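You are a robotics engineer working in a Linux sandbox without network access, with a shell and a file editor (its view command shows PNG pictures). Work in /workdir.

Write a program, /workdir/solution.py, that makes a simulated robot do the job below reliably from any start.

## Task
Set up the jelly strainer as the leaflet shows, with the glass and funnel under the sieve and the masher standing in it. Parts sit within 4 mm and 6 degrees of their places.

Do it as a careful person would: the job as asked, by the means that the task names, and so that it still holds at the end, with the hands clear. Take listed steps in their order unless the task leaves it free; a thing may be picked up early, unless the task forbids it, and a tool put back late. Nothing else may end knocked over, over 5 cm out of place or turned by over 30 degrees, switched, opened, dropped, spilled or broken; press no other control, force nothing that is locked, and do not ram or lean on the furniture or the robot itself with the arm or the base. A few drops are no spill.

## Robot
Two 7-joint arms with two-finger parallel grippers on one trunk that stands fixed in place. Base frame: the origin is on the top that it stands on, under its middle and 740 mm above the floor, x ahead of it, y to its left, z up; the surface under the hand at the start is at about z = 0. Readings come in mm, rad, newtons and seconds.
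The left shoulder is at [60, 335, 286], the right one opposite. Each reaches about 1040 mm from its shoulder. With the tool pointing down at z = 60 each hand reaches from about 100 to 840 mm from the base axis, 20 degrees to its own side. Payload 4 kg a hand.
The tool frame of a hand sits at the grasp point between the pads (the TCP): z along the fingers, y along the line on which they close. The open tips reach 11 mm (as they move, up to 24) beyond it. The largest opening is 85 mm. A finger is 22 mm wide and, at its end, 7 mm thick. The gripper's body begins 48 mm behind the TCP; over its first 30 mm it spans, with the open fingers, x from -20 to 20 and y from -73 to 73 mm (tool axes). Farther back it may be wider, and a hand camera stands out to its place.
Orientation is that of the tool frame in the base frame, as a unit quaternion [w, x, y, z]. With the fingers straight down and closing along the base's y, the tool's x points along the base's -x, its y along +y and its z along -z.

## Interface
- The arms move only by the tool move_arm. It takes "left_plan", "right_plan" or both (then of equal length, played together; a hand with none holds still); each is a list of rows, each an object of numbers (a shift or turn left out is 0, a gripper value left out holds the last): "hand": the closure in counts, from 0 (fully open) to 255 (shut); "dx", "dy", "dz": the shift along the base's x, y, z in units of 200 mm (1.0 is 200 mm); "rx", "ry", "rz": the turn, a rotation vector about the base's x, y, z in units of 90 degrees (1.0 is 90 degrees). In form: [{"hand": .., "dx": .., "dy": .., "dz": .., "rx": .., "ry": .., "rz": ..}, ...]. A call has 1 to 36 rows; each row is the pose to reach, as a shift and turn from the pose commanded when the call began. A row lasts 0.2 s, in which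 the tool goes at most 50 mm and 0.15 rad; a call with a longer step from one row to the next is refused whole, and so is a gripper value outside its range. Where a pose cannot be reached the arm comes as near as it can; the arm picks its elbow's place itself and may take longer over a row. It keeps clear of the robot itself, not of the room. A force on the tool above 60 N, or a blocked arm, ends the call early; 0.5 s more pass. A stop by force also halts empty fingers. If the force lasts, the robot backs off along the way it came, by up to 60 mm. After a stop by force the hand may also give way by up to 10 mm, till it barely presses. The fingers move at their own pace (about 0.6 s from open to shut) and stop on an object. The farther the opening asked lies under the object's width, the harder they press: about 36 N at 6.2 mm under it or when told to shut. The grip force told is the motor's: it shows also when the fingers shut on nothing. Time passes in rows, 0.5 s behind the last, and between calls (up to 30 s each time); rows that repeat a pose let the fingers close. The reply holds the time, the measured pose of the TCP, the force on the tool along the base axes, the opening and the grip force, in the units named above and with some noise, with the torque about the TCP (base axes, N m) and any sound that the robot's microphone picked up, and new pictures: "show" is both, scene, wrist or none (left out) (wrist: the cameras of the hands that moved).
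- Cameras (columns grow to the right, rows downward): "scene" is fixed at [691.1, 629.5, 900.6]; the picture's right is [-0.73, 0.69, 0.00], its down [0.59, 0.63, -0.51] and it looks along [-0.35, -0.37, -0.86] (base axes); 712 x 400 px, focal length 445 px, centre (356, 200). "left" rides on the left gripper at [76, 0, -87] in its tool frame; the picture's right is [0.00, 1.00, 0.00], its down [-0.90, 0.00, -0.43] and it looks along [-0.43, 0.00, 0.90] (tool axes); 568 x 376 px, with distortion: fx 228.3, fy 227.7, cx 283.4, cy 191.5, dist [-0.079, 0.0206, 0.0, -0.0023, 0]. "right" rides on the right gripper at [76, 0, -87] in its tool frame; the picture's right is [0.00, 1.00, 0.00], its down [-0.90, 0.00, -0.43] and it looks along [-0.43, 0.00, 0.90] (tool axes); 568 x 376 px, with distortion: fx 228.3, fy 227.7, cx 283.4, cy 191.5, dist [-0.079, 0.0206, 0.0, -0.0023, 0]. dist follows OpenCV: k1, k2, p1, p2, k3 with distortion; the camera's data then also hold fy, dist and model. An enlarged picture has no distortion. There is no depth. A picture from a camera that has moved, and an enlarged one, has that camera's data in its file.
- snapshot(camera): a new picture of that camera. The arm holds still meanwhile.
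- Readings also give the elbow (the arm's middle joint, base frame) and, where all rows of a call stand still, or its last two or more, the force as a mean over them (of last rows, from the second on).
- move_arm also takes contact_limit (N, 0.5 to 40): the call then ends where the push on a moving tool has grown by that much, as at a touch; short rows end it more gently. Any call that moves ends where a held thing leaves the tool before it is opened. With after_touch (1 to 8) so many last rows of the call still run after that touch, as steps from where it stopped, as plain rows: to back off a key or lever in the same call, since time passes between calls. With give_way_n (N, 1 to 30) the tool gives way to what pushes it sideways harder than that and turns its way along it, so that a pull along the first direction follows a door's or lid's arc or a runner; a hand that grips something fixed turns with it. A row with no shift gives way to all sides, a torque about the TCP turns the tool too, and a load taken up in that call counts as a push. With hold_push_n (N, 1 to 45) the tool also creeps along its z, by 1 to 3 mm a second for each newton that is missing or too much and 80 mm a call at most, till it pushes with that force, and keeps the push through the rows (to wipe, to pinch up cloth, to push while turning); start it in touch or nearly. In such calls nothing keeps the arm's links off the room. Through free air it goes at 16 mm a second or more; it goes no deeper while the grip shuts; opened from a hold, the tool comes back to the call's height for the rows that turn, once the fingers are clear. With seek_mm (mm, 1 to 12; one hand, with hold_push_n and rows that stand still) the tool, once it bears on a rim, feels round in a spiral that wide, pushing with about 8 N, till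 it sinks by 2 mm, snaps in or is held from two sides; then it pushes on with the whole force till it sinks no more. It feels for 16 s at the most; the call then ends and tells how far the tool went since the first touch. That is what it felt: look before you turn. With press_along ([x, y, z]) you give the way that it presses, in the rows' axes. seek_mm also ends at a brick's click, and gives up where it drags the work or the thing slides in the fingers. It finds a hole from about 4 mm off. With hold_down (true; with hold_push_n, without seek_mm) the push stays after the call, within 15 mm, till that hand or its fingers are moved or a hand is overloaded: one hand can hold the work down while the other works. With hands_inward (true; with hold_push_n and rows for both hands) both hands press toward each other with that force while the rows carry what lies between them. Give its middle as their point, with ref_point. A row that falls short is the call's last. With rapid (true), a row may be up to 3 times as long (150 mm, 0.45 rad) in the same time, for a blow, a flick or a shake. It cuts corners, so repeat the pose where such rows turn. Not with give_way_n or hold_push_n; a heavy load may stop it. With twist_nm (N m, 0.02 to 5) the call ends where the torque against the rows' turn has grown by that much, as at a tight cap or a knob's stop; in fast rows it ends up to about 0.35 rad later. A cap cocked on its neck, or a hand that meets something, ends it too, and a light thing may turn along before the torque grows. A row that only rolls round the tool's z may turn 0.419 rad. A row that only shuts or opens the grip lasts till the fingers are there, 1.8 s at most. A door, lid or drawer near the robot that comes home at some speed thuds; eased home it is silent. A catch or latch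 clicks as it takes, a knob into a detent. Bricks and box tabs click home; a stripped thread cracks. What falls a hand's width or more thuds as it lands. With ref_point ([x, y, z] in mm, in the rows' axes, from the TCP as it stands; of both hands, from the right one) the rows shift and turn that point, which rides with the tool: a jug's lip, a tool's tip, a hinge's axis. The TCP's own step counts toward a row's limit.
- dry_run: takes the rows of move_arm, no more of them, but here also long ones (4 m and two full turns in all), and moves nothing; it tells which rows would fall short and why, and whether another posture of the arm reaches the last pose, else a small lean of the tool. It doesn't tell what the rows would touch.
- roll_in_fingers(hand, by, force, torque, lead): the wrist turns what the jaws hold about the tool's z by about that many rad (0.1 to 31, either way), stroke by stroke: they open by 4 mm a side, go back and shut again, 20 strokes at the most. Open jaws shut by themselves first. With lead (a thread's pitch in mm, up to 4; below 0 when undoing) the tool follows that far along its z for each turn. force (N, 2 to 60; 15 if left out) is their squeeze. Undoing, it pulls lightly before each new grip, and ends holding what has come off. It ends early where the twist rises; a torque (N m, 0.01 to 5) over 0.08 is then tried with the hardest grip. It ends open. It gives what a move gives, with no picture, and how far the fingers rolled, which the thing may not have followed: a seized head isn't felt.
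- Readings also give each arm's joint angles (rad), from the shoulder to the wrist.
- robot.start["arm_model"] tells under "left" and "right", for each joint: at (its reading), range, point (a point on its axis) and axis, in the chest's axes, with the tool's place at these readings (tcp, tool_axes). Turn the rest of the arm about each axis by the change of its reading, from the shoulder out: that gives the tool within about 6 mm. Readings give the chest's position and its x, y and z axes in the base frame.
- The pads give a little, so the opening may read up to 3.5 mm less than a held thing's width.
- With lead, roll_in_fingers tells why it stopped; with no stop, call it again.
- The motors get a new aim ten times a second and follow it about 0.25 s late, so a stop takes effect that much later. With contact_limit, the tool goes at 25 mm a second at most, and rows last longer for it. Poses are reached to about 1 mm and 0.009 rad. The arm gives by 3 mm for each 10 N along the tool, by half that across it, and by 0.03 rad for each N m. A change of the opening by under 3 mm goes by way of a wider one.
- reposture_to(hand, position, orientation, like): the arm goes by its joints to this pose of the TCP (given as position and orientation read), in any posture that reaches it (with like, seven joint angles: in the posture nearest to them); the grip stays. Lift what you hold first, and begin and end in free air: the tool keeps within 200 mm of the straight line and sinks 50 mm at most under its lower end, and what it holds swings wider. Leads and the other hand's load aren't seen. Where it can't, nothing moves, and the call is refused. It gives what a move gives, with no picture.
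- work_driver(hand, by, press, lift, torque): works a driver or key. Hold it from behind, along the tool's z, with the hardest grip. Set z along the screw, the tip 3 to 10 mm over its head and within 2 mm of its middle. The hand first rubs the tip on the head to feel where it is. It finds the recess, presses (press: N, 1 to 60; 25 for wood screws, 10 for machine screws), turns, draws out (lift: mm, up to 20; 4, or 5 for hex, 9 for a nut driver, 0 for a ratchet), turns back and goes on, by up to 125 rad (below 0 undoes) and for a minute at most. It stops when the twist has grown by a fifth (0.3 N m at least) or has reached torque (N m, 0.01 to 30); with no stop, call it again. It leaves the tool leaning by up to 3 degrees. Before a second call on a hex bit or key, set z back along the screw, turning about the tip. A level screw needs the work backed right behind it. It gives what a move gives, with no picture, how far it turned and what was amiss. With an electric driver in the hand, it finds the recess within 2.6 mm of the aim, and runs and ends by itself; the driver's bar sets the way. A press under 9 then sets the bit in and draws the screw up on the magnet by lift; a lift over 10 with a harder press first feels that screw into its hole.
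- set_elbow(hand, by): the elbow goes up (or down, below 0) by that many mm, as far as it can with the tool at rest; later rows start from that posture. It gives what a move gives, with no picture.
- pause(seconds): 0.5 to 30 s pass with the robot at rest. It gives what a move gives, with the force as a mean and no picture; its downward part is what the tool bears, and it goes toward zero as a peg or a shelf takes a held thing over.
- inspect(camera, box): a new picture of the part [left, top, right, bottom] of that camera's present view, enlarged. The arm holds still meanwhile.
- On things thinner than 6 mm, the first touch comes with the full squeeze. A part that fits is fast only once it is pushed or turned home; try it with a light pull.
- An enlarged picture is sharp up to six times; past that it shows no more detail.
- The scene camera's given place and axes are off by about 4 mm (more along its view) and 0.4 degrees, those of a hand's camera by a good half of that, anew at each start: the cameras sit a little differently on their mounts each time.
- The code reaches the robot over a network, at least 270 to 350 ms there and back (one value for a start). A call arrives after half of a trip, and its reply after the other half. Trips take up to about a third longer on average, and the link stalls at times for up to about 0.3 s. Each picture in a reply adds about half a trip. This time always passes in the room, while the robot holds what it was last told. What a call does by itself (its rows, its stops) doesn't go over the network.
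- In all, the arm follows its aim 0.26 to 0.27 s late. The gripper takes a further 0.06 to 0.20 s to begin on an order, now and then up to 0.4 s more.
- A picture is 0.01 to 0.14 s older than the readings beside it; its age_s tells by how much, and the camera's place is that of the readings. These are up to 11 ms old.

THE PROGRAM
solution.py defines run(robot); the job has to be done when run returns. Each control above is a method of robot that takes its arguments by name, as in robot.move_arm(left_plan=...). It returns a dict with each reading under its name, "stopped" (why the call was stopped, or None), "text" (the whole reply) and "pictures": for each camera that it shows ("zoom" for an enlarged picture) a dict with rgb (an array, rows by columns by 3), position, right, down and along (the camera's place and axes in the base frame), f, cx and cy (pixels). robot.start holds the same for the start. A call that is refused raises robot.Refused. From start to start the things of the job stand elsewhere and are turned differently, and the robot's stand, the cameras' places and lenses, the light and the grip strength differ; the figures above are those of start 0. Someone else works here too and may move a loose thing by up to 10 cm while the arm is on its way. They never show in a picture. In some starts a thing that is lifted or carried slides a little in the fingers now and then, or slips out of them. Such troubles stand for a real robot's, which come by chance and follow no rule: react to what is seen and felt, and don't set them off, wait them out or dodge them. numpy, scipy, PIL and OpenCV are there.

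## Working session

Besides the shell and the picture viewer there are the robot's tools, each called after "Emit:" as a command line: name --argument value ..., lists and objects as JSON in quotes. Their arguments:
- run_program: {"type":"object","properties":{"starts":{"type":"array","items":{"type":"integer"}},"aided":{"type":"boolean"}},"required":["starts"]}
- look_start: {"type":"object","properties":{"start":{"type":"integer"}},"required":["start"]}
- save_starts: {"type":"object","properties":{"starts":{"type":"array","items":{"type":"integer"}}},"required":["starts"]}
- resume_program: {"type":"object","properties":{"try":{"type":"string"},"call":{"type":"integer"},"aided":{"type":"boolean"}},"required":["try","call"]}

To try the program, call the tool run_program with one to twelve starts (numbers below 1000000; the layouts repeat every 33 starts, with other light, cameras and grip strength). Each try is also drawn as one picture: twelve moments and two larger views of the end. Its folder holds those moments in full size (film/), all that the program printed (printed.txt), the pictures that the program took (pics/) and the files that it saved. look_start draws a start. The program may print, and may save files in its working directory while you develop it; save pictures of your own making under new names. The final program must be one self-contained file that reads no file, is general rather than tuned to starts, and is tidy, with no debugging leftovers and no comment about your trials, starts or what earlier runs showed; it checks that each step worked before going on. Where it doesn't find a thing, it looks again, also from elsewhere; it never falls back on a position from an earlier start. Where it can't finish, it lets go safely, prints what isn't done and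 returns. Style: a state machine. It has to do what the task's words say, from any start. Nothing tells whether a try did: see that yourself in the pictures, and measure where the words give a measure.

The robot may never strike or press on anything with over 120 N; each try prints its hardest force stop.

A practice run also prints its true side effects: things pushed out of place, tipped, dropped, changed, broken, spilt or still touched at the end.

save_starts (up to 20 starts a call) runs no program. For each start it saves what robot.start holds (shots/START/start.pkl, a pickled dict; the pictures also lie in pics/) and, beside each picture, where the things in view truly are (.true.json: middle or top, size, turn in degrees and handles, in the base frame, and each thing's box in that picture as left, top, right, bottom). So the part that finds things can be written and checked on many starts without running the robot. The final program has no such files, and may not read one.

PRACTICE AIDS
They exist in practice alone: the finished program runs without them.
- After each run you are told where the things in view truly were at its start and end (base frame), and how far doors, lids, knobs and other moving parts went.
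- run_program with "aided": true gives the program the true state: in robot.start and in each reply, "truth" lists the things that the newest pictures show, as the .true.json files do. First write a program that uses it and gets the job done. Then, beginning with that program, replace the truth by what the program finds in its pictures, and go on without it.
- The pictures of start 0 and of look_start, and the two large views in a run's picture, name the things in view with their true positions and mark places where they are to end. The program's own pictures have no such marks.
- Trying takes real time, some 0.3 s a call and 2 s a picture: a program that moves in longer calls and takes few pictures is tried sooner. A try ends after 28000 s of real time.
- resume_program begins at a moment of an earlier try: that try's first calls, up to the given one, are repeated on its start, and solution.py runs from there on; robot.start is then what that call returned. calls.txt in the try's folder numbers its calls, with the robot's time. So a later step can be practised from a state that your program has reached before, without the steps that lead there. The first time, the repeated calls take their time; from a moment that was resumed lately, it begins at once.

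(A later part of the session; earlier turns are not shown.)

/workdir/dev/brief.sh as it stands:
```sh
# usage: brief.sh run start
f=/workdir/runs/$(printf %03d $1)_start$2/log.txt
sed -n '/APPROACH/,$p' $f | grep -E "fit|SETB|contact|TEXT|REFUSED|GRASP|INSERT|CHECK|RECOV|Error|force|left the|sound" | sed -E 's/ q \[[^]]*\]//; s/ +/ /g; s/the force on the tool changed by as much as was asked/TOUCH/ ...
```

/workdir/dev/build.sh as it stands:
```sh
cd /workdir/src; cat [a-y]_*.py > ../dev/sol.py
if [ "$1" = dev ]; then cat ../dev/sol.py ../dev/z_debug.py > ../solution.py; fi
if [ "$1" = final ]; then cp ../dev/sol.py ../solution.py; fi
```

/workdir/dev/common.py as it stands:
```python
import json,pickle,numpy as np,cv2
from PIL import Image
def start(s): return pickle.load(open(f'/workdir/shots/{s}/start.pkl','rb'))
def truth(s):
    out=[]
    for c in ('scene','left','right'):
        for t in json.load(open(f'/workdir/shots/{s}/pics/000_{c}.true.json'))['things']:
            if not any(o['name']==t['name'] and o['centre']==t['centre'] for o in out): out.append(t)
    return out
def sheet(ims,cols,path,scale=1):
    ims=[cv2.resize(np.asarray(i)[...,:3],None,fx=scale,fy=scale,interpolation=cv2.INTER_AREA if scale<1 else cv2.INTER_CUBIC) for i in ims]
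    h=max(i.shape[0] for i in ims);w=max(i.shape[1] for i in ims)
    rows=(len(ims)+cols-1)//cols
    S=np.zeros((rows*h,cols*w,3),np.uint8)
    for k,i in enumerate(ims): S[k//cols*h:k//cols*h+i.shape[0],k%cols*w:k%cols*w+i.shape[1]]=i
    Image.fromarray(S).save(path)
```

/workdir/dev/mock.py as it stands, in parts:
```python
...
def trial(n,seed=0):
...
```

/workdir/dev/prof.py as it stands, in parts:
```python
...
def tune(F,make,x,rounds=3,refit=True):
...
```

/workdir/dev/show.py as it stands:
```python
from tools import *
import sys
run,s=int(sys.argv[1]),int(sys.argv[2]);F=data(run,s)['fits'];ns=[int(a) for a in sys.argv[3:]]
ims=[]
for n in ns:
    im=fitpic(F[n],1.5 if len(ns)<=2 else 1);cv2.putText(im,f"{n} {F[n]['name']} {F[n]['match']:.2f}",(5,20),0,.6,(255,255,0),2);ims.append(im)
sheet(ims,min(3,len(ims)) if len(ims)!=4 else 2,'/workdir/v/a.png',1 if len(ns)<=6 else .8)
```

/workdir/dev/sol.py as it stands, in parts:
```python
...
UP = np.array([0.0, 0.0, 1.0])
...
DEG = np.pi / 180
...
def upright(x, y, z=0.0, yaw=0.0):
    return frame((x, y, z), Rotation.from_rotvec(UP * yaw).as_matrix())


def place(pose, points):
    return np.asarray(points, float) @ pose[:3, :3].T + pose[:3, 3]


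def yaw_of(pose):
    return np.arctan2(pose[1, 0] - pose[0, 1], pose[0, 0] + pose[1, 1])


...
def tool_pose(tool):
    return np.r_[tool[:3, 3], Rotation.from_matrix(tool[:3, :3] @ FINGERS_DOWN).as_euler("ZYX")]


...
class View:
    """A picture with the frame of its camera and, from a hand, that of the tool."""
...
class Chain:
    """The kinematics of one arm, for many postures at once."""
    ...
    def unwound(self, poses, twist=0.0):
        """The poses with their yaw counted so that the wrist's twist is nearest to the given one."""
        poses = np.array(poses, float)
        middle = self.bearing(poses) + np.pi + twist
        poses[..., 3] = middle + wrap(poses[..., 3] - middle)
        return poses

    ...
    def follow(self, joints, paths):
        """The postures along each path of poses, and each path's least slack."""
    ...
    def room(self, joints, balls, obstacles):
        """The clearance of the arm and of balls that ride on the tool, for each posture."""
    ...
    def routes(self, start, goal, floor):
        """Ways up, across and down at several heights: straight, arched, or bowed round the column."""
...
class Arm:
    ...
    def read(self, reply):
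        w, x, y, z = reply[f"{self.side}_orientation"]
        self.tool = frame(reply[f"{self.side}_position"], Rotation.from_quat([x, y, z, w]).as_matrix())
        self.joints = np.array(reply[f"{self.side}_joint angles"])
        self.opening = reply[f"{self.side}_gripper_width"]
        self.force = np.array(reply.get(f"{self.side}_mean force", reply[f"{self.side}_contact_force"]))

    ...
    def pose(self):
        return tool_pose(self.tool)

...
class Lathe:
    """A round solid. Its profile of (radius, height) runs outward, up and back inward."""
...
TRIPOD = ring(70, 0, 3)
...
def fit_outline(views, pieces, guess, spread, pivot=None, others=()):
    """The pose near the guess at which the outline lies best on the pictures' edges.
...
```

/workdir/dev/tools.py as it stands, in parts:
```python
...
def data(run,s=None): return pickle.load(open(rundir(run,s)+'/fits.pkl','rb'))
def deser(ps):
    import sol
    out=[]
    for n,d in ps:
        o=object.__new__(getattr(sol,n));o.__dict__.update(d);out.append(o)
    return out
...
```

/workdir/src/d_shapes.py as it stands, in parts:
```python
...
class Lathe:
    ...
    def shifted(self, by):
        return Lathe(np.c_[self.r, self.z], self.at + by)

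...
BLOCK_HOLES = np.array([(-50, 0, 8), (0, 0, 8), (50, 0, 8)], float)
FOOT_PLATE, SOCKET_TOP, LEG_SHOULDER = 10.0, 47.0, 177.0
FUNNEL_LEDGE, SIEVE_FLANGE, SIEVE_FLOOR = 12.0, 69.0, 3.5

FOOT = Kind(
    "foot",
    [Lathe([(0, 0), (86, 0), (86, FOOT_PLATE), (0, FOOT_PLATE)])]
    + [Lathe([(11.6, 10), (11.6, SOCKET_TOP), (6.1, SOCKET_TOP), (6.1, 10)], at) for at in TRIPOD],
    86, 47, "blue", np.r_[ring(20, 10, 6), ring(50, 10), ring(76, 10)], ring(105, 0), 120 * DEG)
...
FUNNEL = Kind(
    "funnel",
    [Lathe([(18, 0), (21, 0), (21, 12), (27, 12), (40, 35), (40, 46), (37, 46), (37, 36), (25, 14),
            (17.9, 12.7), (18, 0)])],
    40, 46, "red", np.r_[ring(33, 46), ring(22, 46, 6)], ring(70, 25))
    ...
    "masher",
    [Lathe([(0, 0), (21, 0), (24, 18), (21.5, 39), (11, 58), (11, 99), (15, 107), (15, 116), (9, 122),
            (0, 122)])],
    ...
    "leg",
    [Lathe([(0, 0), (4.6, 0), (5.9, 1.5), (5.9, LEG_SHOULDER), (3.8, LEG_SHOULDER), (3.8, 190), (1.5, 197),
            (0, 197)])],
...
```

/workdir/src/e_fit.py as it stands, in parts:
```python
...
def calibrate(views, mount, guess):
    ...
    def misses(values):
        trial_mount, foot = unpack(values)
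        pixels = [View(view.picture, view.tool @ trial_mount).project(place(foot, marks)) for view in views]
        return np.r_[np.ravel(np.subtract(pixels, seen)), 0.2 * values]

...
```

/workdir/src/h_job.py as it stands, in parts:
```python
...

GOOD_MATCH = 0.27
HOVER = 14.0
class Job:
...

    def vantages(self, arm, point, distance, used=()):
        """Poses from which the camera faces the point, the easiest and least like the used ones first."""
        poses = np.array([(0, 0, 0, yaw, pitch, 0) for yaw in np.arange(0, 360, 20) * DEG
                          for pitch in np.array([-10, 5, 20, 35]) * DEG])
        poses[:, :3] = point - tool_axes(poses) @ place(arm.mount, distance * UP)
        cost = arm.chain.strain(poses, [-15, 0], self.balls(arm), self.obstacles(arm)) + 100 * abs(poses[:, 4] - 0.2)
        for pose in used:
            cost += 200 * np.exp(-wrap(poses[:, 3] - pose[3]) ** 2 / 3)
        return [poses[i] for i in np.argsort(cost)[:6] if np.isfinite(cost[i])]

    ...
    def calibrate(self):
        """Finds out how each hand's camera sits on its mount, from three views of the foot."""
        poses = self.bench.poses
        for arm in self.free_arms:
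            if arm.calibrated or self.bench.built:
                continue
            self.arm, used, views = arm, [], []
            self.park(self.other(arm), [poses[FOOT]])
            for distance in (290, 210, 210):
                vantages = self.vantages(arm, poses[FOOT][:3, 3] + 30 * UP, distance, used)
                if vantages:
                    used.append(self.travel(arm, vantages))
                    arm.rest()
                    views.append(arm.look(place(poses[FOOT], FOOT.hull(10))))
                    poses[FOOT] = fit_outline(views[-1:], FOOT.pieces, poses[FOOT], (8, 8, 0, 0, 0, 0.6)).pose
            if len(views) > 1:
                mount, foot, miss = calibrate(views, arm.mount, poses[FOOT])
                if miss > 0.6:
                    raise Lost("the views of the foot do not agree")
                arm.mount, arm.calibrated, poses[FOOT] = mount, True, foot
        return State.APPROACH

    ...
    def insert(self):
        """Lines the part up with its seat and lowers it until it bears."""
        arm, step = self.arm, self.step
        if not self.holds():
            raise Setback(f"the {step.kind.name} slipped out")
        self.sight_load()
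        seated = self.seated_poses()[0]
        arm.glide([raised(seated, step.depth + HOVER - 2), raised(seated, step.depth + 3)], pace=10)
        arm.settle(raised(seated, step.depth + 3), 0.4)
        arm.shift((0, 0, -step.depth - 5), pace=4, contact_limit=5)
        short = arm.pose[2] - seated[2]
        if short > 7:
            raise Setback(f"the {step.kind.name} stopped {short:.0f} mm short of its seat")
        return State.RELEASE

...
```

Emit:
run_program --starts '[7]' --aided true

```text
start 7: the program ran to its end; ended at 441 s after 244 calls; force stops 0; side effects: none; picture: runs/013_start7/film.png
truly, at the start (base frame, mm): strainer foot middle [241.0, 59.0, 24.0], turned -89.0 degrees; strainer leg middle [414.0, 294.0, 107.0], turned -95.0 degrees; strainer leg middle [409.0, 244.0, 107.0], turned -95.0 degrees; strainer leg middle [405.0, 194.0, 107.0], turned -95.0 degrees; jelly glass middle [312.0, 198.0, 39.0], turned 0.0 degrees; jam funnel middle [230.0, 332.0, 23.0], turned 51.0 degrees; sieve hoop middle [185.0, -136.0, 8.0], turned 0.0 degrees; cone sieve middle [271.0, -305.0, 42.0], turned 90.0 degrees; wooden masher middle [407.0, -85.0, 61.0], turned 115.0 degrees; leg block middle [410.0, 244.0, 19.0], turned -95.0 degrees; leaflet middle [632.0, 39.0, 133.0], turned -96.0 degrees; windfall quince middle [603.0, -376.0, 42.0], turned -90.0 degrees; windfall quince middle [521.0, -461.0, 42.0], turned 10.0 degrees
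truly, at the end (base frame, mm): strainer foot middle [241.0, 59.0, 24.0], turned -89.0 degrees; strainer leg middle [207.0, -2.0, 112.0], turned -95.0 degrees; strainer leg middle [205.0, 119.0, 112.0], turned -80.0 degrees; strainer leg middle [311.0, 60.0, 112.0], turned -155.0 degrees; jelly glass middle [241.0, 59.0, 52.0], turned 0.0 degrees; jam funnel middle [241.0, 60.0, 100.0], turned 51.0 degrees; sieve hoop middle [235.0, 70.0, 199.0], turned 31.0 degrees; cone sieve middle [242.0, 58.0, 180.0], turned 89.0 degrees; wooden masher middle [243.0, 57.0, 203.0], turned 115.0 degrees; windfall quince middle [521.0, -461.0, 42.0], turned 10.0 degrees
the hoop does not sit right
the sieve does not sit right
the masher does not sit right
The strainer is set up.
```

```bash
cd /workdir; sh dev/brief.sh 13 7 150 | tr -d "[](),'"
```

```text
37 92 fit 12 glass m0.67 n217 312.59 199.85 0.  d -2.03 0.4 0.  0. 0. 0. lean 0.0 T 312.0 198.0 0.0 78.0
37 92 GRASP glass 
41 99 move r 10 cl4 312.6 199.6 51.8 F -0.8 -0.1 0.0 w 79.9 0.0 
42 99 fit 13 glass m0.54 n231 312.53 199.56 0.  d -0.06 -0.28 0.  0. 0. 0. lean 0.0 T 312.0 198.0 0.0 78.0
47 110 INSERT glass 
48 110 fit 14 glass m0.52 n143 242.4 60.73 30.29 d -0.03 1.16 -0.31  0.1 0.28 -0.  lean 0.3 T 242.0 60.0 31.0 109.0
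48 110 fit 15 glass m0.54 n141 242.58 60.81 30.68 d 0.15 1.25 0.08  0.19 -1.02 0.01 lean 1.0 T 242.0 60.0 31.0 109.0
49 110 fit 16 foot m0.82 n161 241.66 60.11 0.  d -0.07 0.41 0.   0. 0. -0.05 lean 0.0 T 241.0 59.0 0.0 47.0
55 120 move r 5 cl5 241.1 59.0 65.0 F -0.4 1.3 0.4 w 53.0 24.2 stopped in row 5 right hand: TOUCH; the commanded pose now lies on the row
58 124 CHECK glass 
59 124 fit 17 glass m0.48 n223 240.79 60.17 11.19 d -0.87 0.06 1.19  0.07 -0.01 -0.  lean 0.1 T 240.0 59.0 13.0 91.0
64 136 fit 18 funnel m0.59 n317 229.59 332.69 0.  d  1.53 -0.85 0.  0. 0. 0. lean 0.0 T 230.0 332.0 0.0 46.0
64 136 GRASP funnel 
66 140 move r 7 cl4 228.9 332.3 35.7 F 0.1 0.1 0.2 w 85.3 0.2 
67 140 fit 19 funnel m0.52 n272 229.41 332.65 0.  d -0.19 -0.03 0.  0. 0. 0. lean 0.0 T 230.0 332.0 0.0 46.0
72 151 INSERT funnel 
73 151 fit 20 funnel m0.53 n256 241.93 59.38 103.07 d 0.09 0.2 0.07  0.17 -0.12 0.  lean 0.1 T 242.0 59.0 103.0 149.0
73 151 fit 21 funnel m0.54 n260 240.5 59.42 105.2  d -1.34 0.24 2.21  0.26 2.12 -0.02 lean 2.2 T 242.0 59.0 103.0 149.0
74 151 fit 22 foot m0.71 n215 241.23 59.56 0.  d -0.43 -0.55 0.  0. 0. 0.01 lean 0.0 T 241.0 59.0 0.0 47.0
80 161 move r 6 cl5 240.6 60.2 113.4 F -0.5 0.5 0.4 w 78.7 23.6 stopped in row 6 right hand: TOUCH; the commanded pose now lies on the row
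83 165 CHECK funnel 
84 165 fit 23 funnel m0.59 n319 240.8 60.59 76.59 d -0.43 1.03 0.59 -0. 0.02 -0.  lean 0.0 T 241.0 60.0 77.0 123.0
88 174 fit 24 leg m0.71 n92 405.98 194.69 8.  d -0.48 1.61 0.  -0.01 -0.01 -0.  lean 0.0 T 405.0 194.0 8.0 205.0
88 174 GRASP leg 
92 183 move r 15 cl4 406.2 194.2 167.5 F -0.1 -0.1 0.1 w 36.3 0.1 
93 183 fit 25 leg m0.56 n94 405.68 194.44 8.  d -0.31 -0.26 0.   0.02 0.04 -0.  lean 0.0 T 405.0 194.0 8.0 205.0
97 192 INSERT leg 
98 192 fit 26 leg m0.79 n80 310.65 61.01 62.62 d 0.32 0.54 0.12  0.26 -0.1 0.  lean 0.2 T 310.0 60.0 62.0 259.0
98 192 fit 27 leg m0.82 n81 310.35 60.88 61.01 d  0.01 0.42 -1.49  0.52 -0.66 0.01 lean 0.8 T 310.0 60.0 62.0 259.0
99 192 fit 28 foot m0.66 n335 241.28 60.9 0.  d 0.05 1.33 0.   0. 0. -0.1 lean 0.0 T 241.0 59.0 0.0 47.0
105 203 move r 12 cl5 311.2 61.0 173.0 F 0.9 0.0 0.6 w 11.9 23.8 stopped in row 12 right hand: TOUCH; the commanded pose now lies on the r
108 208 CHECK leg 
109 208 fit 29 leg m0.75 n105 311.55 60.89 12.93 d  0.26 -0.08 2.93  0.17 -0.09 0.  lean 0.2 T 311.0 60.0 13.0 210.0
113 218 fit 30 leg m0.74 n94 408.9 244.05 8.  d -1.79 1.14 0.   0.12 0.05 -0.  lean 0.1 T 410.0 244.0 8.0 205.0
113 218 GRASP leg 
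116 226 move l 15 cl4 409.6 242.3 167.2 F 0.2 0.6 -0.3 w 36.3 0.1 
117 226 fit 31 leg m0.70 n92 409.29 243.89 8.  d  0.39 -0.16 -0.   0.05 -0.04 -0.  lean 0.2 T 410.0 244.0 8.0 205.0
122 236 INSERT leg 
123 236 fit 32 leg m0.77 n82 201.24 121.86 59.23 d -0.31 -0.29 0.13 -0.16 -0.14 0.  lean 0.2 T 201.0 123.0 59.0 256.0
123 236 fit 33 leg m0.78 n82 201.24 122.04 58.27 d -0.31 -0.11 -0.82 -0.55 -0.21 0.01 lean 0.6 T 201.0 123.0 59.0 256.0
124 236 fit 34 foot m0.68 n446 240.14 57.86 0.  d -1.14 -3.03 0.   0. 0. -0.13 lean 0.0 T 241.0 59.0 0.0 47.0
130 247 move l 12 cl5 206.4 118.1 173.7 F -0.2 -0.6 0.4 w 12.0 23.9 stopped in row 12 left hand: TOUCH; the commanded pose now lies on the
133 252 CHECK leg 
134 252 fit 35 leg m0.71 n103 204.72 118.74 12.46 d -0.5 0.22 2.46 -0.12 0.03 0.  lean 0.1 T 205.0 119.0 13.0 210.0
137 260 fit 36 leg m0.72 n94 414.76 292.73 8.  d -0.16 0.01 0.  -0.1 -0.08 -0.  lean 0.1 T 414.0 294.0 8.0 205.0
137 260 GRASP leg 
142 269 move l 15 cl4 415.3 292.5 168.7 F -0.2 0.4 -0.8 w 36.8 0.0 
143 269 fit 37 leg m0.66 n92 414.36 293.13 8.  d -0.39 0.4 -0.  0.01 0. 0.  lean 0.1 T 414.0 294.0 8.0 205.0
148 280 INSERT leg 
149 280 fit 38 leg m0.72 n84 203.25 -2.86 61.08 d  0.85 0.29 -0.02  0.28 -0.06 0.  lean 0.4 T 203.0 -3.0 61.0 258.0
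149 280 fit 39 leg m0.76 n84 203.16 -2.99 59.77 d  0.76 0.16 -1.33  0.69 -0.2 0.01 lean 0.8 T 203.0 -3.0 61.0 258.0
150 280 fit 40 foot m0.74 n476 243.63 58.43 0.  d 3.49 0.57 0.   0. 0. -0. lean 0.0 T 241.0 59.0 0.0 47.0
156 291 move l 12 cl5 208.1 -1.1 172.8 F -0.9 0.1 0.2 w 12.2 23.5 stopped in row 12 left hand: TOUCH; the commanded pose now lies on the r
159 297 CHECK leg 
160 297 fit 41 leg m0.73 n104 208.44 -2.71 12.48 d -0.12 -0.56 2.48  0.21 -0.19 -0.  lean 0.3 T 207.0 -2.0 13.0 210.0
164 308 fit 42 hoop m0.86 n320  184.76 -150.34 0.  d -0.69 -3.25 0.   0. 0. -1.09 lean 0.0 T 185.0 -136.0 0.0 16.0
164 308 GRASP hoop 
170 317 move l 5 cl4 139.4 -123.6 26.6 F 0.2 -0.5 0.5 w 28.2 0.1 
171 317 fit 43 hoop m0.84 n273  184.65 -150.56 0.  d -0.11 -0.22 0.  0. 0. 0.01 lean 0.0 T 185.0 -136.0 0.0 16.0
176 328 INSERT hoop 
177 328 fit 44 hoop m0.81 n217 244.01 56.34 221.26 d -0.51 -1.88 -0.63  0.16 0.24 -1.67 lean 0.2 T 238.0 69.0 221.0 238.0
177 328 fit 45 hoop m0.81 n218 244.18 56.45 221.  d -0.34 -1.78 -0.89  0.32 0.12 -1.82 lean 0.3 T 238.0 69.0 221.0 238.0
178 328 fit 46 foot m0.67 n273 241.82 58.23 0.  d -1.81 -0.2 0.  0. 0. 0.05 lean 0.0 T 241.0 59.0 0.0 47.0
184 338 move l 8 cl5 189.9 57.4 218.0 F -1.2 0.6 -0.3 w 6.7 24.1 stopped in row 8 left hand: TOUCH; the commanded pose now lies on the row
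187 343 CHECK hoop 
188 343 fit 47 hoop m0.80 n324 241.69 57.48 190.95 d -0.13 -0.75 3.95  0.29 -0.21 -0.2  lean 0.4 T 235.0 70.0 191.0 207.0
193 355 fit 48 sieve m0.79 n281  269.82 -304.39 0.  d  0.09 -1.36 0.  0. 0. 0. lean 0.0 T 271.0 -305.0 0.0 84.0
193 355 GRASP sieve 
198 362 move l 5 cl4 302.1 -272.1 98.5 F 0.5 0.1 -0.9 w 21.6 0.0 
199 362 fit 49 sieve m0.76 n235  269.65 -304.44 0.  d -0.16 -0.05 0.  0. 0. 0. lean 0.0 T 271.0 -305.0 0.0 84.0
204 373 INSERT sieve 
205 373 fit 50 sieve m0.53 n207 240.87 59.09 219.67 d  0.85 1.66 -0.72  0.39 -0.2 -0.08 lean 0.3 T 242.0 60.0 216.0 306.0
205 373 fit 51 sieve m0.79 n201 242.45 60.97 218.26 d  2.43 3.53 -2.13  1.67 -1.48 -0.06 lean 2.1 T 242.0 60.0 216.0 306.0
206 373 fit 52 foot m0.61 n289 240.98 59.32 0.  d -0.83 1.09 0.  0. 0. 0.02 lean 0.0 T 241.0 59.0 0.0 47.0
212 386 move l 21 cl5 274.5 90.5 237.2 F -0.4 -0.1 0.2 w 4.6 21.5 stopped in row 21 left hand: TOUCH; the commanded pose now lies on the r
215 390 CHECK sieve 
216 390 fit 53 sieve m0.75 n278 241.18 57.92 137.78 d  0.19 -1.4 3.78  0.07 0.15 -0.  lean 0.2 T 242.0 58.0 138.0 222.0
221 402 fit 54 masher m0.64 n193 407.42 -85.22 0.  d -0.04 -1.88 0.  0. 0. 0. lean 0.0 T 407.0 -85.0 0.0 122.0
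221 402 GRASP masher 
225 409 move l 9 cl4 408.4 -85.1 109.7 F 0.4 0.5 0.6 w 55.3 0.0 
226 409 fit 55 masher m0.67 n190 407.38 -85.33 0.  d -0.04 -0.11 0.  0. 0. 0. lean 0.0 T 407.0 -85.0 0.0 122.0
231 419 INSERT masher 
232 419 fit 56 masher m0.77 n158 240.71 57.96 230.97 d -0.37 0.21 -0.23 0.23 0.14 0.  lean 0.7 T 241.0 59.0 231.0 354.0
232 419 fit 57 masher m0.77 n158 240.63 57.97 230.78 d -0.45 0.21 -0.42  0.3 0.12 -0.  lean 0.7 T 241.0 59.0 231.0 354.0
233 419 fit 58 foot m0.52 n522 242.16 58.59 0.  d  1.17 -0.73 0.   0. 0. -0.17 lean 0.0 T 241.0 59.0 0.0 47.0
239 432 move l 23 cl5 243.1 56.8 251.9 F -0.3 0.1 -0.6 w 29.3 24.1 stopped in row 23 left hand: TOUCH; the commanded pose now lies on the 
242 437 CHECK masher 
243 437 fit 59 masher m0.67 n218 243.89 57.56 141.45 d  1.73 -1.03 3.95  0.4 -0.38 0.  lean 0.6 T 243.0 57.0 142.0 264.0
```

View /workdir/runs/013_start7/film.png

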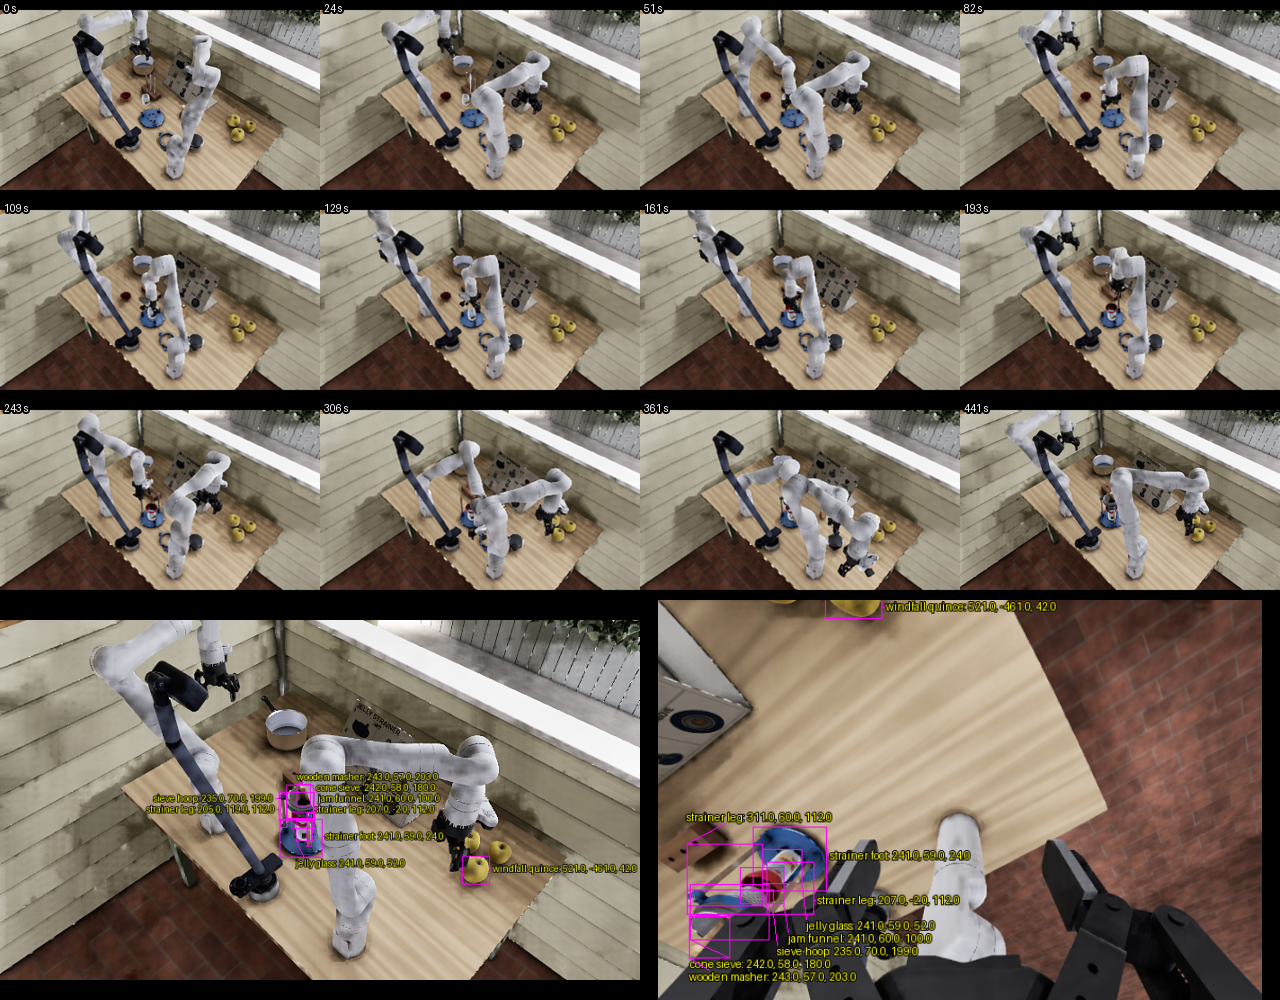

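```bash
cd /workdir/dev; cat > p2.py <<'E'
from prof import *
F=data(13)['fits']
def pick(ns,z={}):
    out=[]
    for n in ns:
        f=dict(F[n]);f['pose']=f['pose'].copy();f['others']=[]
        if n in z:f['pose']=upright(*f['pose'][:2,3],z[n],yaw_of(f['pose']));f['spread']=(2,2,0,0,0,0)
        out.append(f)
    return out
print('funnel');tune(pick((18,19,20,23),{23:77}),lambda ro,rl,zb,ri,zi,r2,z2,r3,z3,r4:[Lathe([(r4,0),(ro,0),(ro,14),(rl,14),(40,zb),(40,46),(ri,46),(ri,zi),(r2,z2),(r3,z3),(r4,0),(r4+1,0)])],[21,27,35,37,36,25,17,18,15,18],4)
print('masher');tune(pick((54,55,56)),lambda r0,z1,r2,z2,r3,z3,z4,z5,z6,r7:[Lathe([(0,0),(r0,0),(24,z1),(r2,z2),(r3,z3),(r3,z4),(15,z5),(15,z6),(r7,122),(0,122)])],[21,18,21.5,39,11,58,99,107,116,9],4)
print('leg');tune(pick((24,25,26,29,30,31,32,35,36,37,38,41),{29:13,35:13,41:13}),lambda r0,z0,r,rp,zp,rt:[Lathe([(0,0),(r0,0),(r,z0),(r,178),(rp,178),(rp,zp),(rt,197),(0,197)])],[4.6,1.5,5.9,3.8,190,1.5],3)
print('glass');tune(pick((12,13,14,17),{17:13}),lambda r0,r1,z1,r2,z2,r3,z3,ri,h:[Lathe([(0,0),(r0,0),(r1,z1),(r2,z2),(r3,z3),(r3,h),(ri,h),(ri,70),(25,4)])],[26,28,4,28,62,25.5,71,22.5,78],3)
print('foot');tune(pick((3,4,5,9,10,11)),lambda z,ro,ri:[Lathe([(0,0),(86,0),(86,z),(0,z)])]+[Lathe([(ro,13),(ro,47),(ri,47),(ri,13)],a) for a in TRIPOD],[10,11.6,6.1],3)
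E
python p2.py; python show.py 13 7 19 25 26 34 44 46 51 52 58
```

```text
funnel
[21. 27. 36. 37. 36. 25. 17. 18. 15. 17.] 0.666
[21.  27.  35.5 37.  36.  25.  17.  18.  15.  17.5] 0.72
[21.   27.   35.75 37.   36.   25.   17.   18.25 15.   17.5 ] 0.725
[21.   27.   35.85 36.9  36.   25.   17.   18.25 15.   17.5 ] 0.739
masher
[ 21.   21.   21.5  38.   11.   59.   96.  107.  116.    8. ] 0.763
[ 21.   21.   21.5  38.   11.   59.   96.  107.  116.    8. ] 0.763
[ 21.    21.    21.5   37.75  11.    59.    96.   106.75 116.     8.  ] 0.764
[ 20.9   21.    21.5   37.75  11.    59.    96.   106.65 115.8    8.1 ] 0.781
leg
[  4.6   2.    5.9   3.8 191.5   1.5] 0.74
[  4.6    2.     5.9    4.05 190.75   1.5 ] 0.761
[  4.6    2.     6.     3.95 190.95   1.5 ] 0.772
glass
[26.  28.   3.5 28.  62.5 25.5 70.5 22.5 78. ] 0.57
[26.  28.   3.5 28.  62.5 25.5 70.5 22.5 78. ] 0.571
[26.  28.1  3.7 28.  62.5 25.5 70.5 22.5 78.1] 0.584
foot
[10.  11.6  6.1] 0.869
[10.   11.6   5.85] 0.871
[10.1  11.5   5.95] 0.884
```

View /workdir/v/a.png

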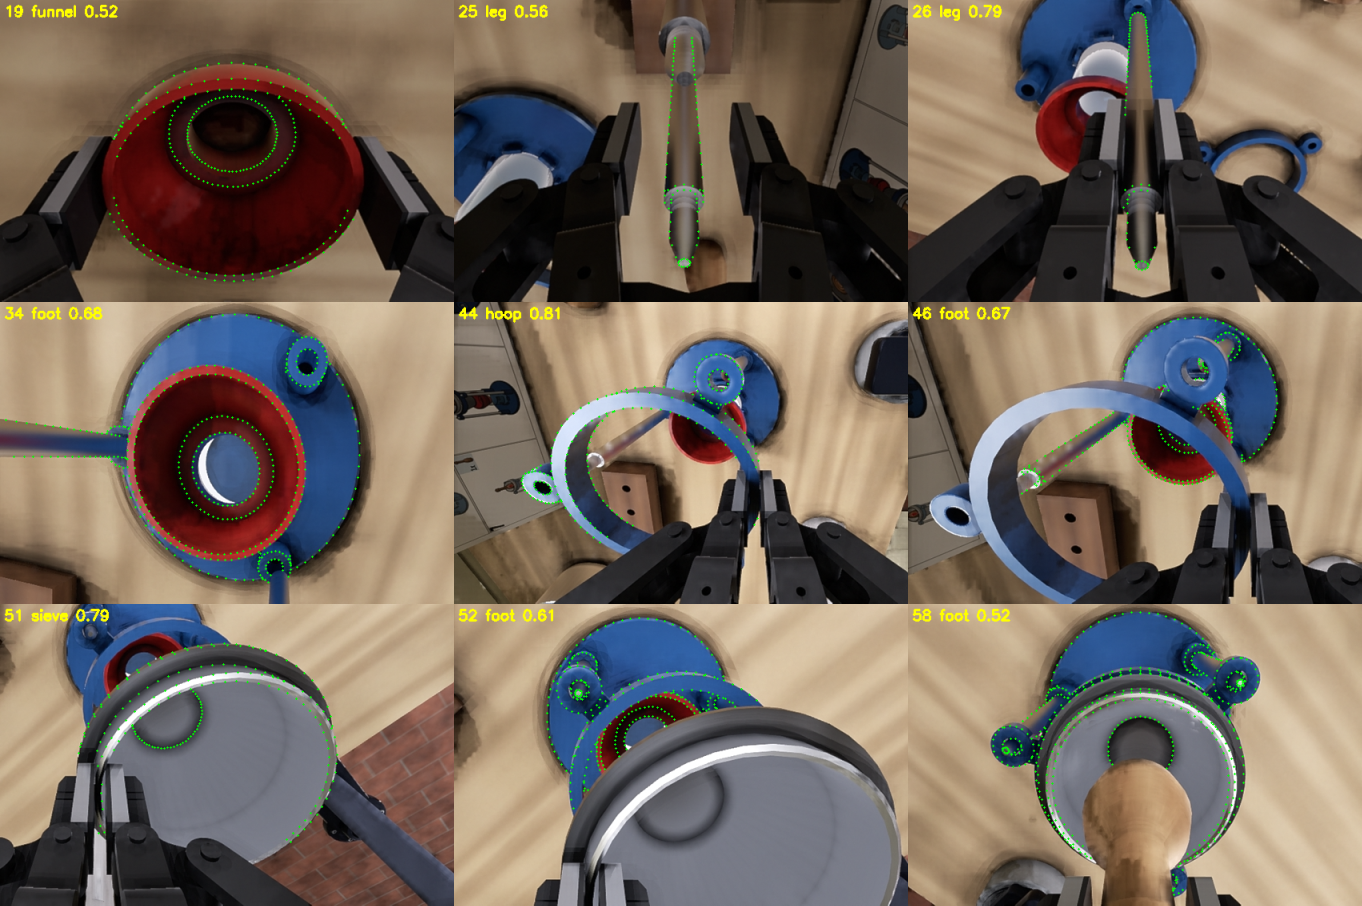

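```bash
cd /workdir; python - <<'E'
p='src/d_shapes.py';s=open(p).read()
s=s.replace("= 10.0, 47.0, 177.0","= 13.0, 47.0, 178.0").replace("= 12.0, 69.0, 3.5","= 14.0, 69.0, 3.8")
s=s.replace("(86, FOOT_PLATE), (0, FOOT_PLATE)]","(86, 10), (0, 10)]")
s=s.replace("[(11.6, 10), (11.6, SOCKET_TOP), (6.1, SOCKET_TOP), (6.1, 10)]","[(11.5, 13), (11.5, SOCKET_TOP), (6, SOCKET_TOP), (6, 13)]")
s=s.replace('''[(18, 0), (21, 0), (21, 12), (27, 12), (40, 35), (40, 46), (37, 46), (37, 36), (25, 14),
            (17.9, 12.7), (18, 0)]''','''[(19, 0), (21, 0), (21, 14), (27, 14), (40, 36), (40, 46), (37, 46), (37, 36), (18.2, 15),
            (17.5, 0), (19, 0)]''')
s=s.replace("(24, 18), (21.5, 39), (11, 58), (11, 99), (15, 107), (15, 116), (9, 122)","(24, 21), (21.5, 38), (11, 59), (11, 96), (15, 106.5), (15, 116), (8, 122)")
s=s.replace("(4.6, 0), (5.9, 1.5), (5.9, LEG_SHOULDER), (3.8, LEG_SHOULDER), (3.8, 190)","(4.6, 0), (6, 2), (6, LEG_SHOULDER), (4, LEG_SHOULDER), (4, 191)")
open(p,'w').write(s)
E
sh dev/build.sh; cd dev; cat > p3.py <<'E'
from tools import *
F=data(13)['fits']
for n in(16,22,28,34,40,46,52,58):
    f=F[n];v=View(*f['view']);P=deser(f['pieces'])[4:];oth=[(deser(p),w) for p,w in f['others']]
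    P2=[]
    for p in P:
        z=round(p.at[2]);P2.append(p.shifted(UP*{10:3,76:1,187:4,134:4}[z]))
    a=fit_outline([v],FOOT.pieces,f['guess'],f['spread'],None,oth+[(P2,f['pose'])])
    b=fit_outline([v],FOOT.pieces+P2,f['guess'],f['spread'],None,oth)
    print(n,a.pose[:2,3],round(yaw_of(a.pose)/DEG,2),round(a.match,2),a.points,b.pose[:2,3],round(yaw_of(b.pose)/DEG,2),round(b.match,2),b.points,tool_pose(v.tool))
for n in(18,19,20,23):
    f=F[n];a=fit_outline([View(*f['view'])],FUNNEL.pieces,f['guess'],f['spread'],f['pivot']);print(a.pose[:3,3],a.match)
E
python p3.py; grep calib ../runs/013_start7/log.txt; grep "move l" ../runs/013_start7/log.txt | sed -n 4,6p
```

```text
16 [241.63  60.11] 0.15 0.83 155 [241.63  60.11] 0.15 0.83 155 [242.61  59.56  83.18   0.01  -0.     0.  ]
22 [241.44  59.64] 0.15 0.81 118 [241.54  59.56] 0.18 0.76 195 [241.65  60.56 140.06   3.13  -0.    -0.  ]
28 [241.58  60.87] 0.19 0.77 183 [241.63  60.94] 0.2 0.65 371 [309.9   61.7  222.33  -2.71   0.01  -0.  ]
34 [239.72  57.51] -0.09 0.83 158 [240.    57.87] -0.07 0.64 528 [200.93 121.2  219.69   1.74   0.    -0.  ]
40 [243.52  58.34] -0.12 0.75 164 [243.55  58.42] -0.07 0.67 559 [203.54  -3.65 220.68  -1.93   0.    -0.  ]
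46 [241.47  57.64] -0.19 0.86 74 [241.56  57.98] 0.0 0.68 300 [191.67  57.31 248.37   1.57   0.01  -0.01]
52 [240.99  58.74] -0.45 0.79 70 [241.39  59.32] -0.3 0.57 318 [273.06  90.01 319.41   2.35   0.     0.  ]
58 [242.61  58.61] -0.34 0.71 68 [242.48  58.72] 0.03 0.67 527 [242.35  57.7  341.05  -2.36  -0.01  -0.  ]
[229.62 332.69   0.  ] 0.7672888528272067
[229.46 332.69   0.  ] 0.7419437934970958
[242.02  59.41 103.13] 0.7863716092183098
[240.83  60.73  76.63] 0.7996262329955734
[21 53]   calib [1.8  1.58 1.54] [ 0.19 -0.57  0.93] [241.39  58.68   0.  ] miss 0.15
[33 83]   calib [ 0.21  0.74 -1.95] [ 0.2  -0.26  0.71] [241.72  59.7    0.  ] miss 0.15
[13 38]     move l 25  [209.5, 57.6, 209.3] F [-0.5, 0.5, 0.2] w 85.4 0.0 q [ 0.7   0.18 -0.34  2.02 -0.01  1.    2.12]  
[16 46]     move l 24  [246.5, 59.6, 134.7] F [0.1, 0.6, -0.3] w 85.4 0.1 q [ 1.24  0.29  0.25  2.19  0.    0.63 -1.  ]  
[19 51]     move l 14  [241.7, 52.7, 135.2] F [-0.4, -0.3, 0.2] w 85.4 0.1 q [ 0.73  0.3  -0.25  2.18  0.02  0.61  0.77]  
```

```bash
cd /workdir; python - <<'E'
p='src/h_job.py';s=open(p).read()
s=s.replace('''    def vantages(self, arm, point, distance, used=()):
        """Poses from which the camera faces the point, the easiest and least like the used ones first."""''','''    def vantages(self, arm, point, before_camera, used=()):
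        """Poses that put the point there before the camera: easy ones unlike the used ones first."""''')
s=s.replace("place(arm.mount, distance * UP)","place(arm.mount, before_camera)")
s=s.replace("for distance in (290, 210, 210):","for before_camera in ((0, 0, 310), (60, -15, 205), (-60, -15, 205)):").replace("30 * UP, distance, used)","30 * UP, before_camera, used)")
s=s.replace("if short > 7:","if short > 2.5:").replace("GOOD_MATCH = 0.27","GOOD_MATCH = 0.38")
open(p,'w').write(s)
p='src/e_fit.py';s=open(p).read()
s=s.replace("0.2 * values","0.5 * values");open(p,'w').write(s)
E
sh dev/build.sh dev; cd dev; cat > mk2.py <<'E'
from mock import *
orig=Chain.route;cnt=[0]
def route(self,joints,start,goal,balls,obstacles,floor=0.):
    r=orig(self,joints,start,goal,balls,obstacles,floor)
    if r is None and cnt[0]<2:
        cnt[0]+=1
        st=self.unwound(start,self.sense*joints[6]);paths=np.array(list(self.routes(st,self.unwound(goal),floor)));P,sl=self.follow(joints,paths);room=self.room(P,balls,obstacles)
        print('FAIL',st,self.unwound(goal),joints,file=sys.stderr)
        for i in np.argsort(-np.minimum(sl*300,room.min(1)))[:3]:
            j=room[i].argmin();w=np.argmin([self.room(P[i,j][None],balls,[o])[0] for o in obstacles])
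            print('  ',i,sl[i].round(2),room[i,[0,-1]],room[i].min().round(),j,w,len(obstacles),P[i,-1],P[i,:,3].min().round(2),file=sys.stderr)
    return r
Chain.route=route
for n in sys.argv[2:]: cnt[0]=0;print(trial(int(n),int(sys.argv[1]))[:100])
E
python mk2.py 0 2 3 27 31 2>&1
```

```text
FAIL [299.    58.    56.     4.07  -0.21   0.  ] [ 265.   -291.    141.      3.8    -0.21    0.  ] [ 1.14  0.79  0.23  1.58 -0.2   1.    0.09]
   5 0.2 [20.68 11.  ] 5.0 4 25 30 [ 0.7   0.2   0.47  2.33 -0.01  0.82  0.44] 1.4
   2 0.2 [20.68 11.  ] 2.0 16 16 30 [ 0.69  0.2   0.47  2.33 -0.    0.82  0.44] 1.47
   4 0.2 [20.68 11.  ] -2.0 7 18 30 [ 0.72  0.21  0.5   2.33 -0.01  0.82  0.45] 1.47
FAIL [299.    58.    56.     4.07  -0.21   0.  ] [ 265.   -291.    141.      3.54   -0.21    0.  ] [ 1.14  0.79  0.23  1.58 -0.2   1.    0.09]
   5 0.21 [20.68 11.  ] 5.0 4 25 30 [ 0.68  0.22  0.52  2.32 -0.08  0.84  0.3 ] 1.4
   2 0.21 [20.68 11.  ] 5.0 16 16 30 [ 0.68  0.22  0.52  2.32 -0.08  0.84  0.3 ] 1.47
   4 0.21 [20.68 11.  ] -2.0 7 18 30 [ 0.7   0.22  0.55  2.32 -0.08  0.84  0.31] 1.47
FAIL [ 233.79 -368.02  119.54    1.29    0.21    0.  ] [241.79  50.98 324.54   1.29   0.21   0.  ] [ 1.35  1.03  0.22  0.81 -0.33  1.16  0.71]
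   5 0.11 [20.32 15.  ] 9.0 4 24 30 [ 1.1  -0.03  0.27  1.86 -0.18  1.21  1.07] 0.53
   4 0.12 [20.32 15.  ] 9.0 4 24 30 [ 1.13 -0.03  0.3   1.86 -0.18  1.21  1.07] 0.54
   3 0.12 [20.32 15.  ] 5.0 5 24 30 [ 1.16 -0.03  0.33  1.86 -0.18  1.21  1.07] 0.54
FAIL [ 233.79 -368.02  119.54    1.29    0.21    0.  ] [242.56  63.14 324.54   1.55   0.21  -0.  ] [ 1.35  1.03  0.22  0.81 -0.33  1.16  0.71]
   5 0.12 [20.32 15.  ] 9.0 4 24 30 [ 1.18 -0.09  0.32  1.91 -0.12  1.17  0.77] 0.54
   4 0.12 [20.32 15.  ] 9.0 4 24 30 [ 1.2  -0.09  0.34  1.91 -0.12  1.16  0.77] 0.54
   3 0.12 [20.32 15.  ] 4.0 5 24 30 [ 1.24 -0.09  0.38  1.91 -0.11  1.16  0.76] 0.54
2/0 r r-12 r r12 l l l l t353 e13 cpu9 sl0.03 
3/0 r-12 r-12 r r12 r-12 r r r t298 e4 cpu9 sl-1.00 approach: out of reach; carry: the right arm has
27/0 r r r l l l l12 l t333 e8 cpu13 sl0.08 carry: the left arm has no clear way; carry: the left ar
31/0 r12 l l l l r12 l l t328 e7 cpu9 sl0.09 
```

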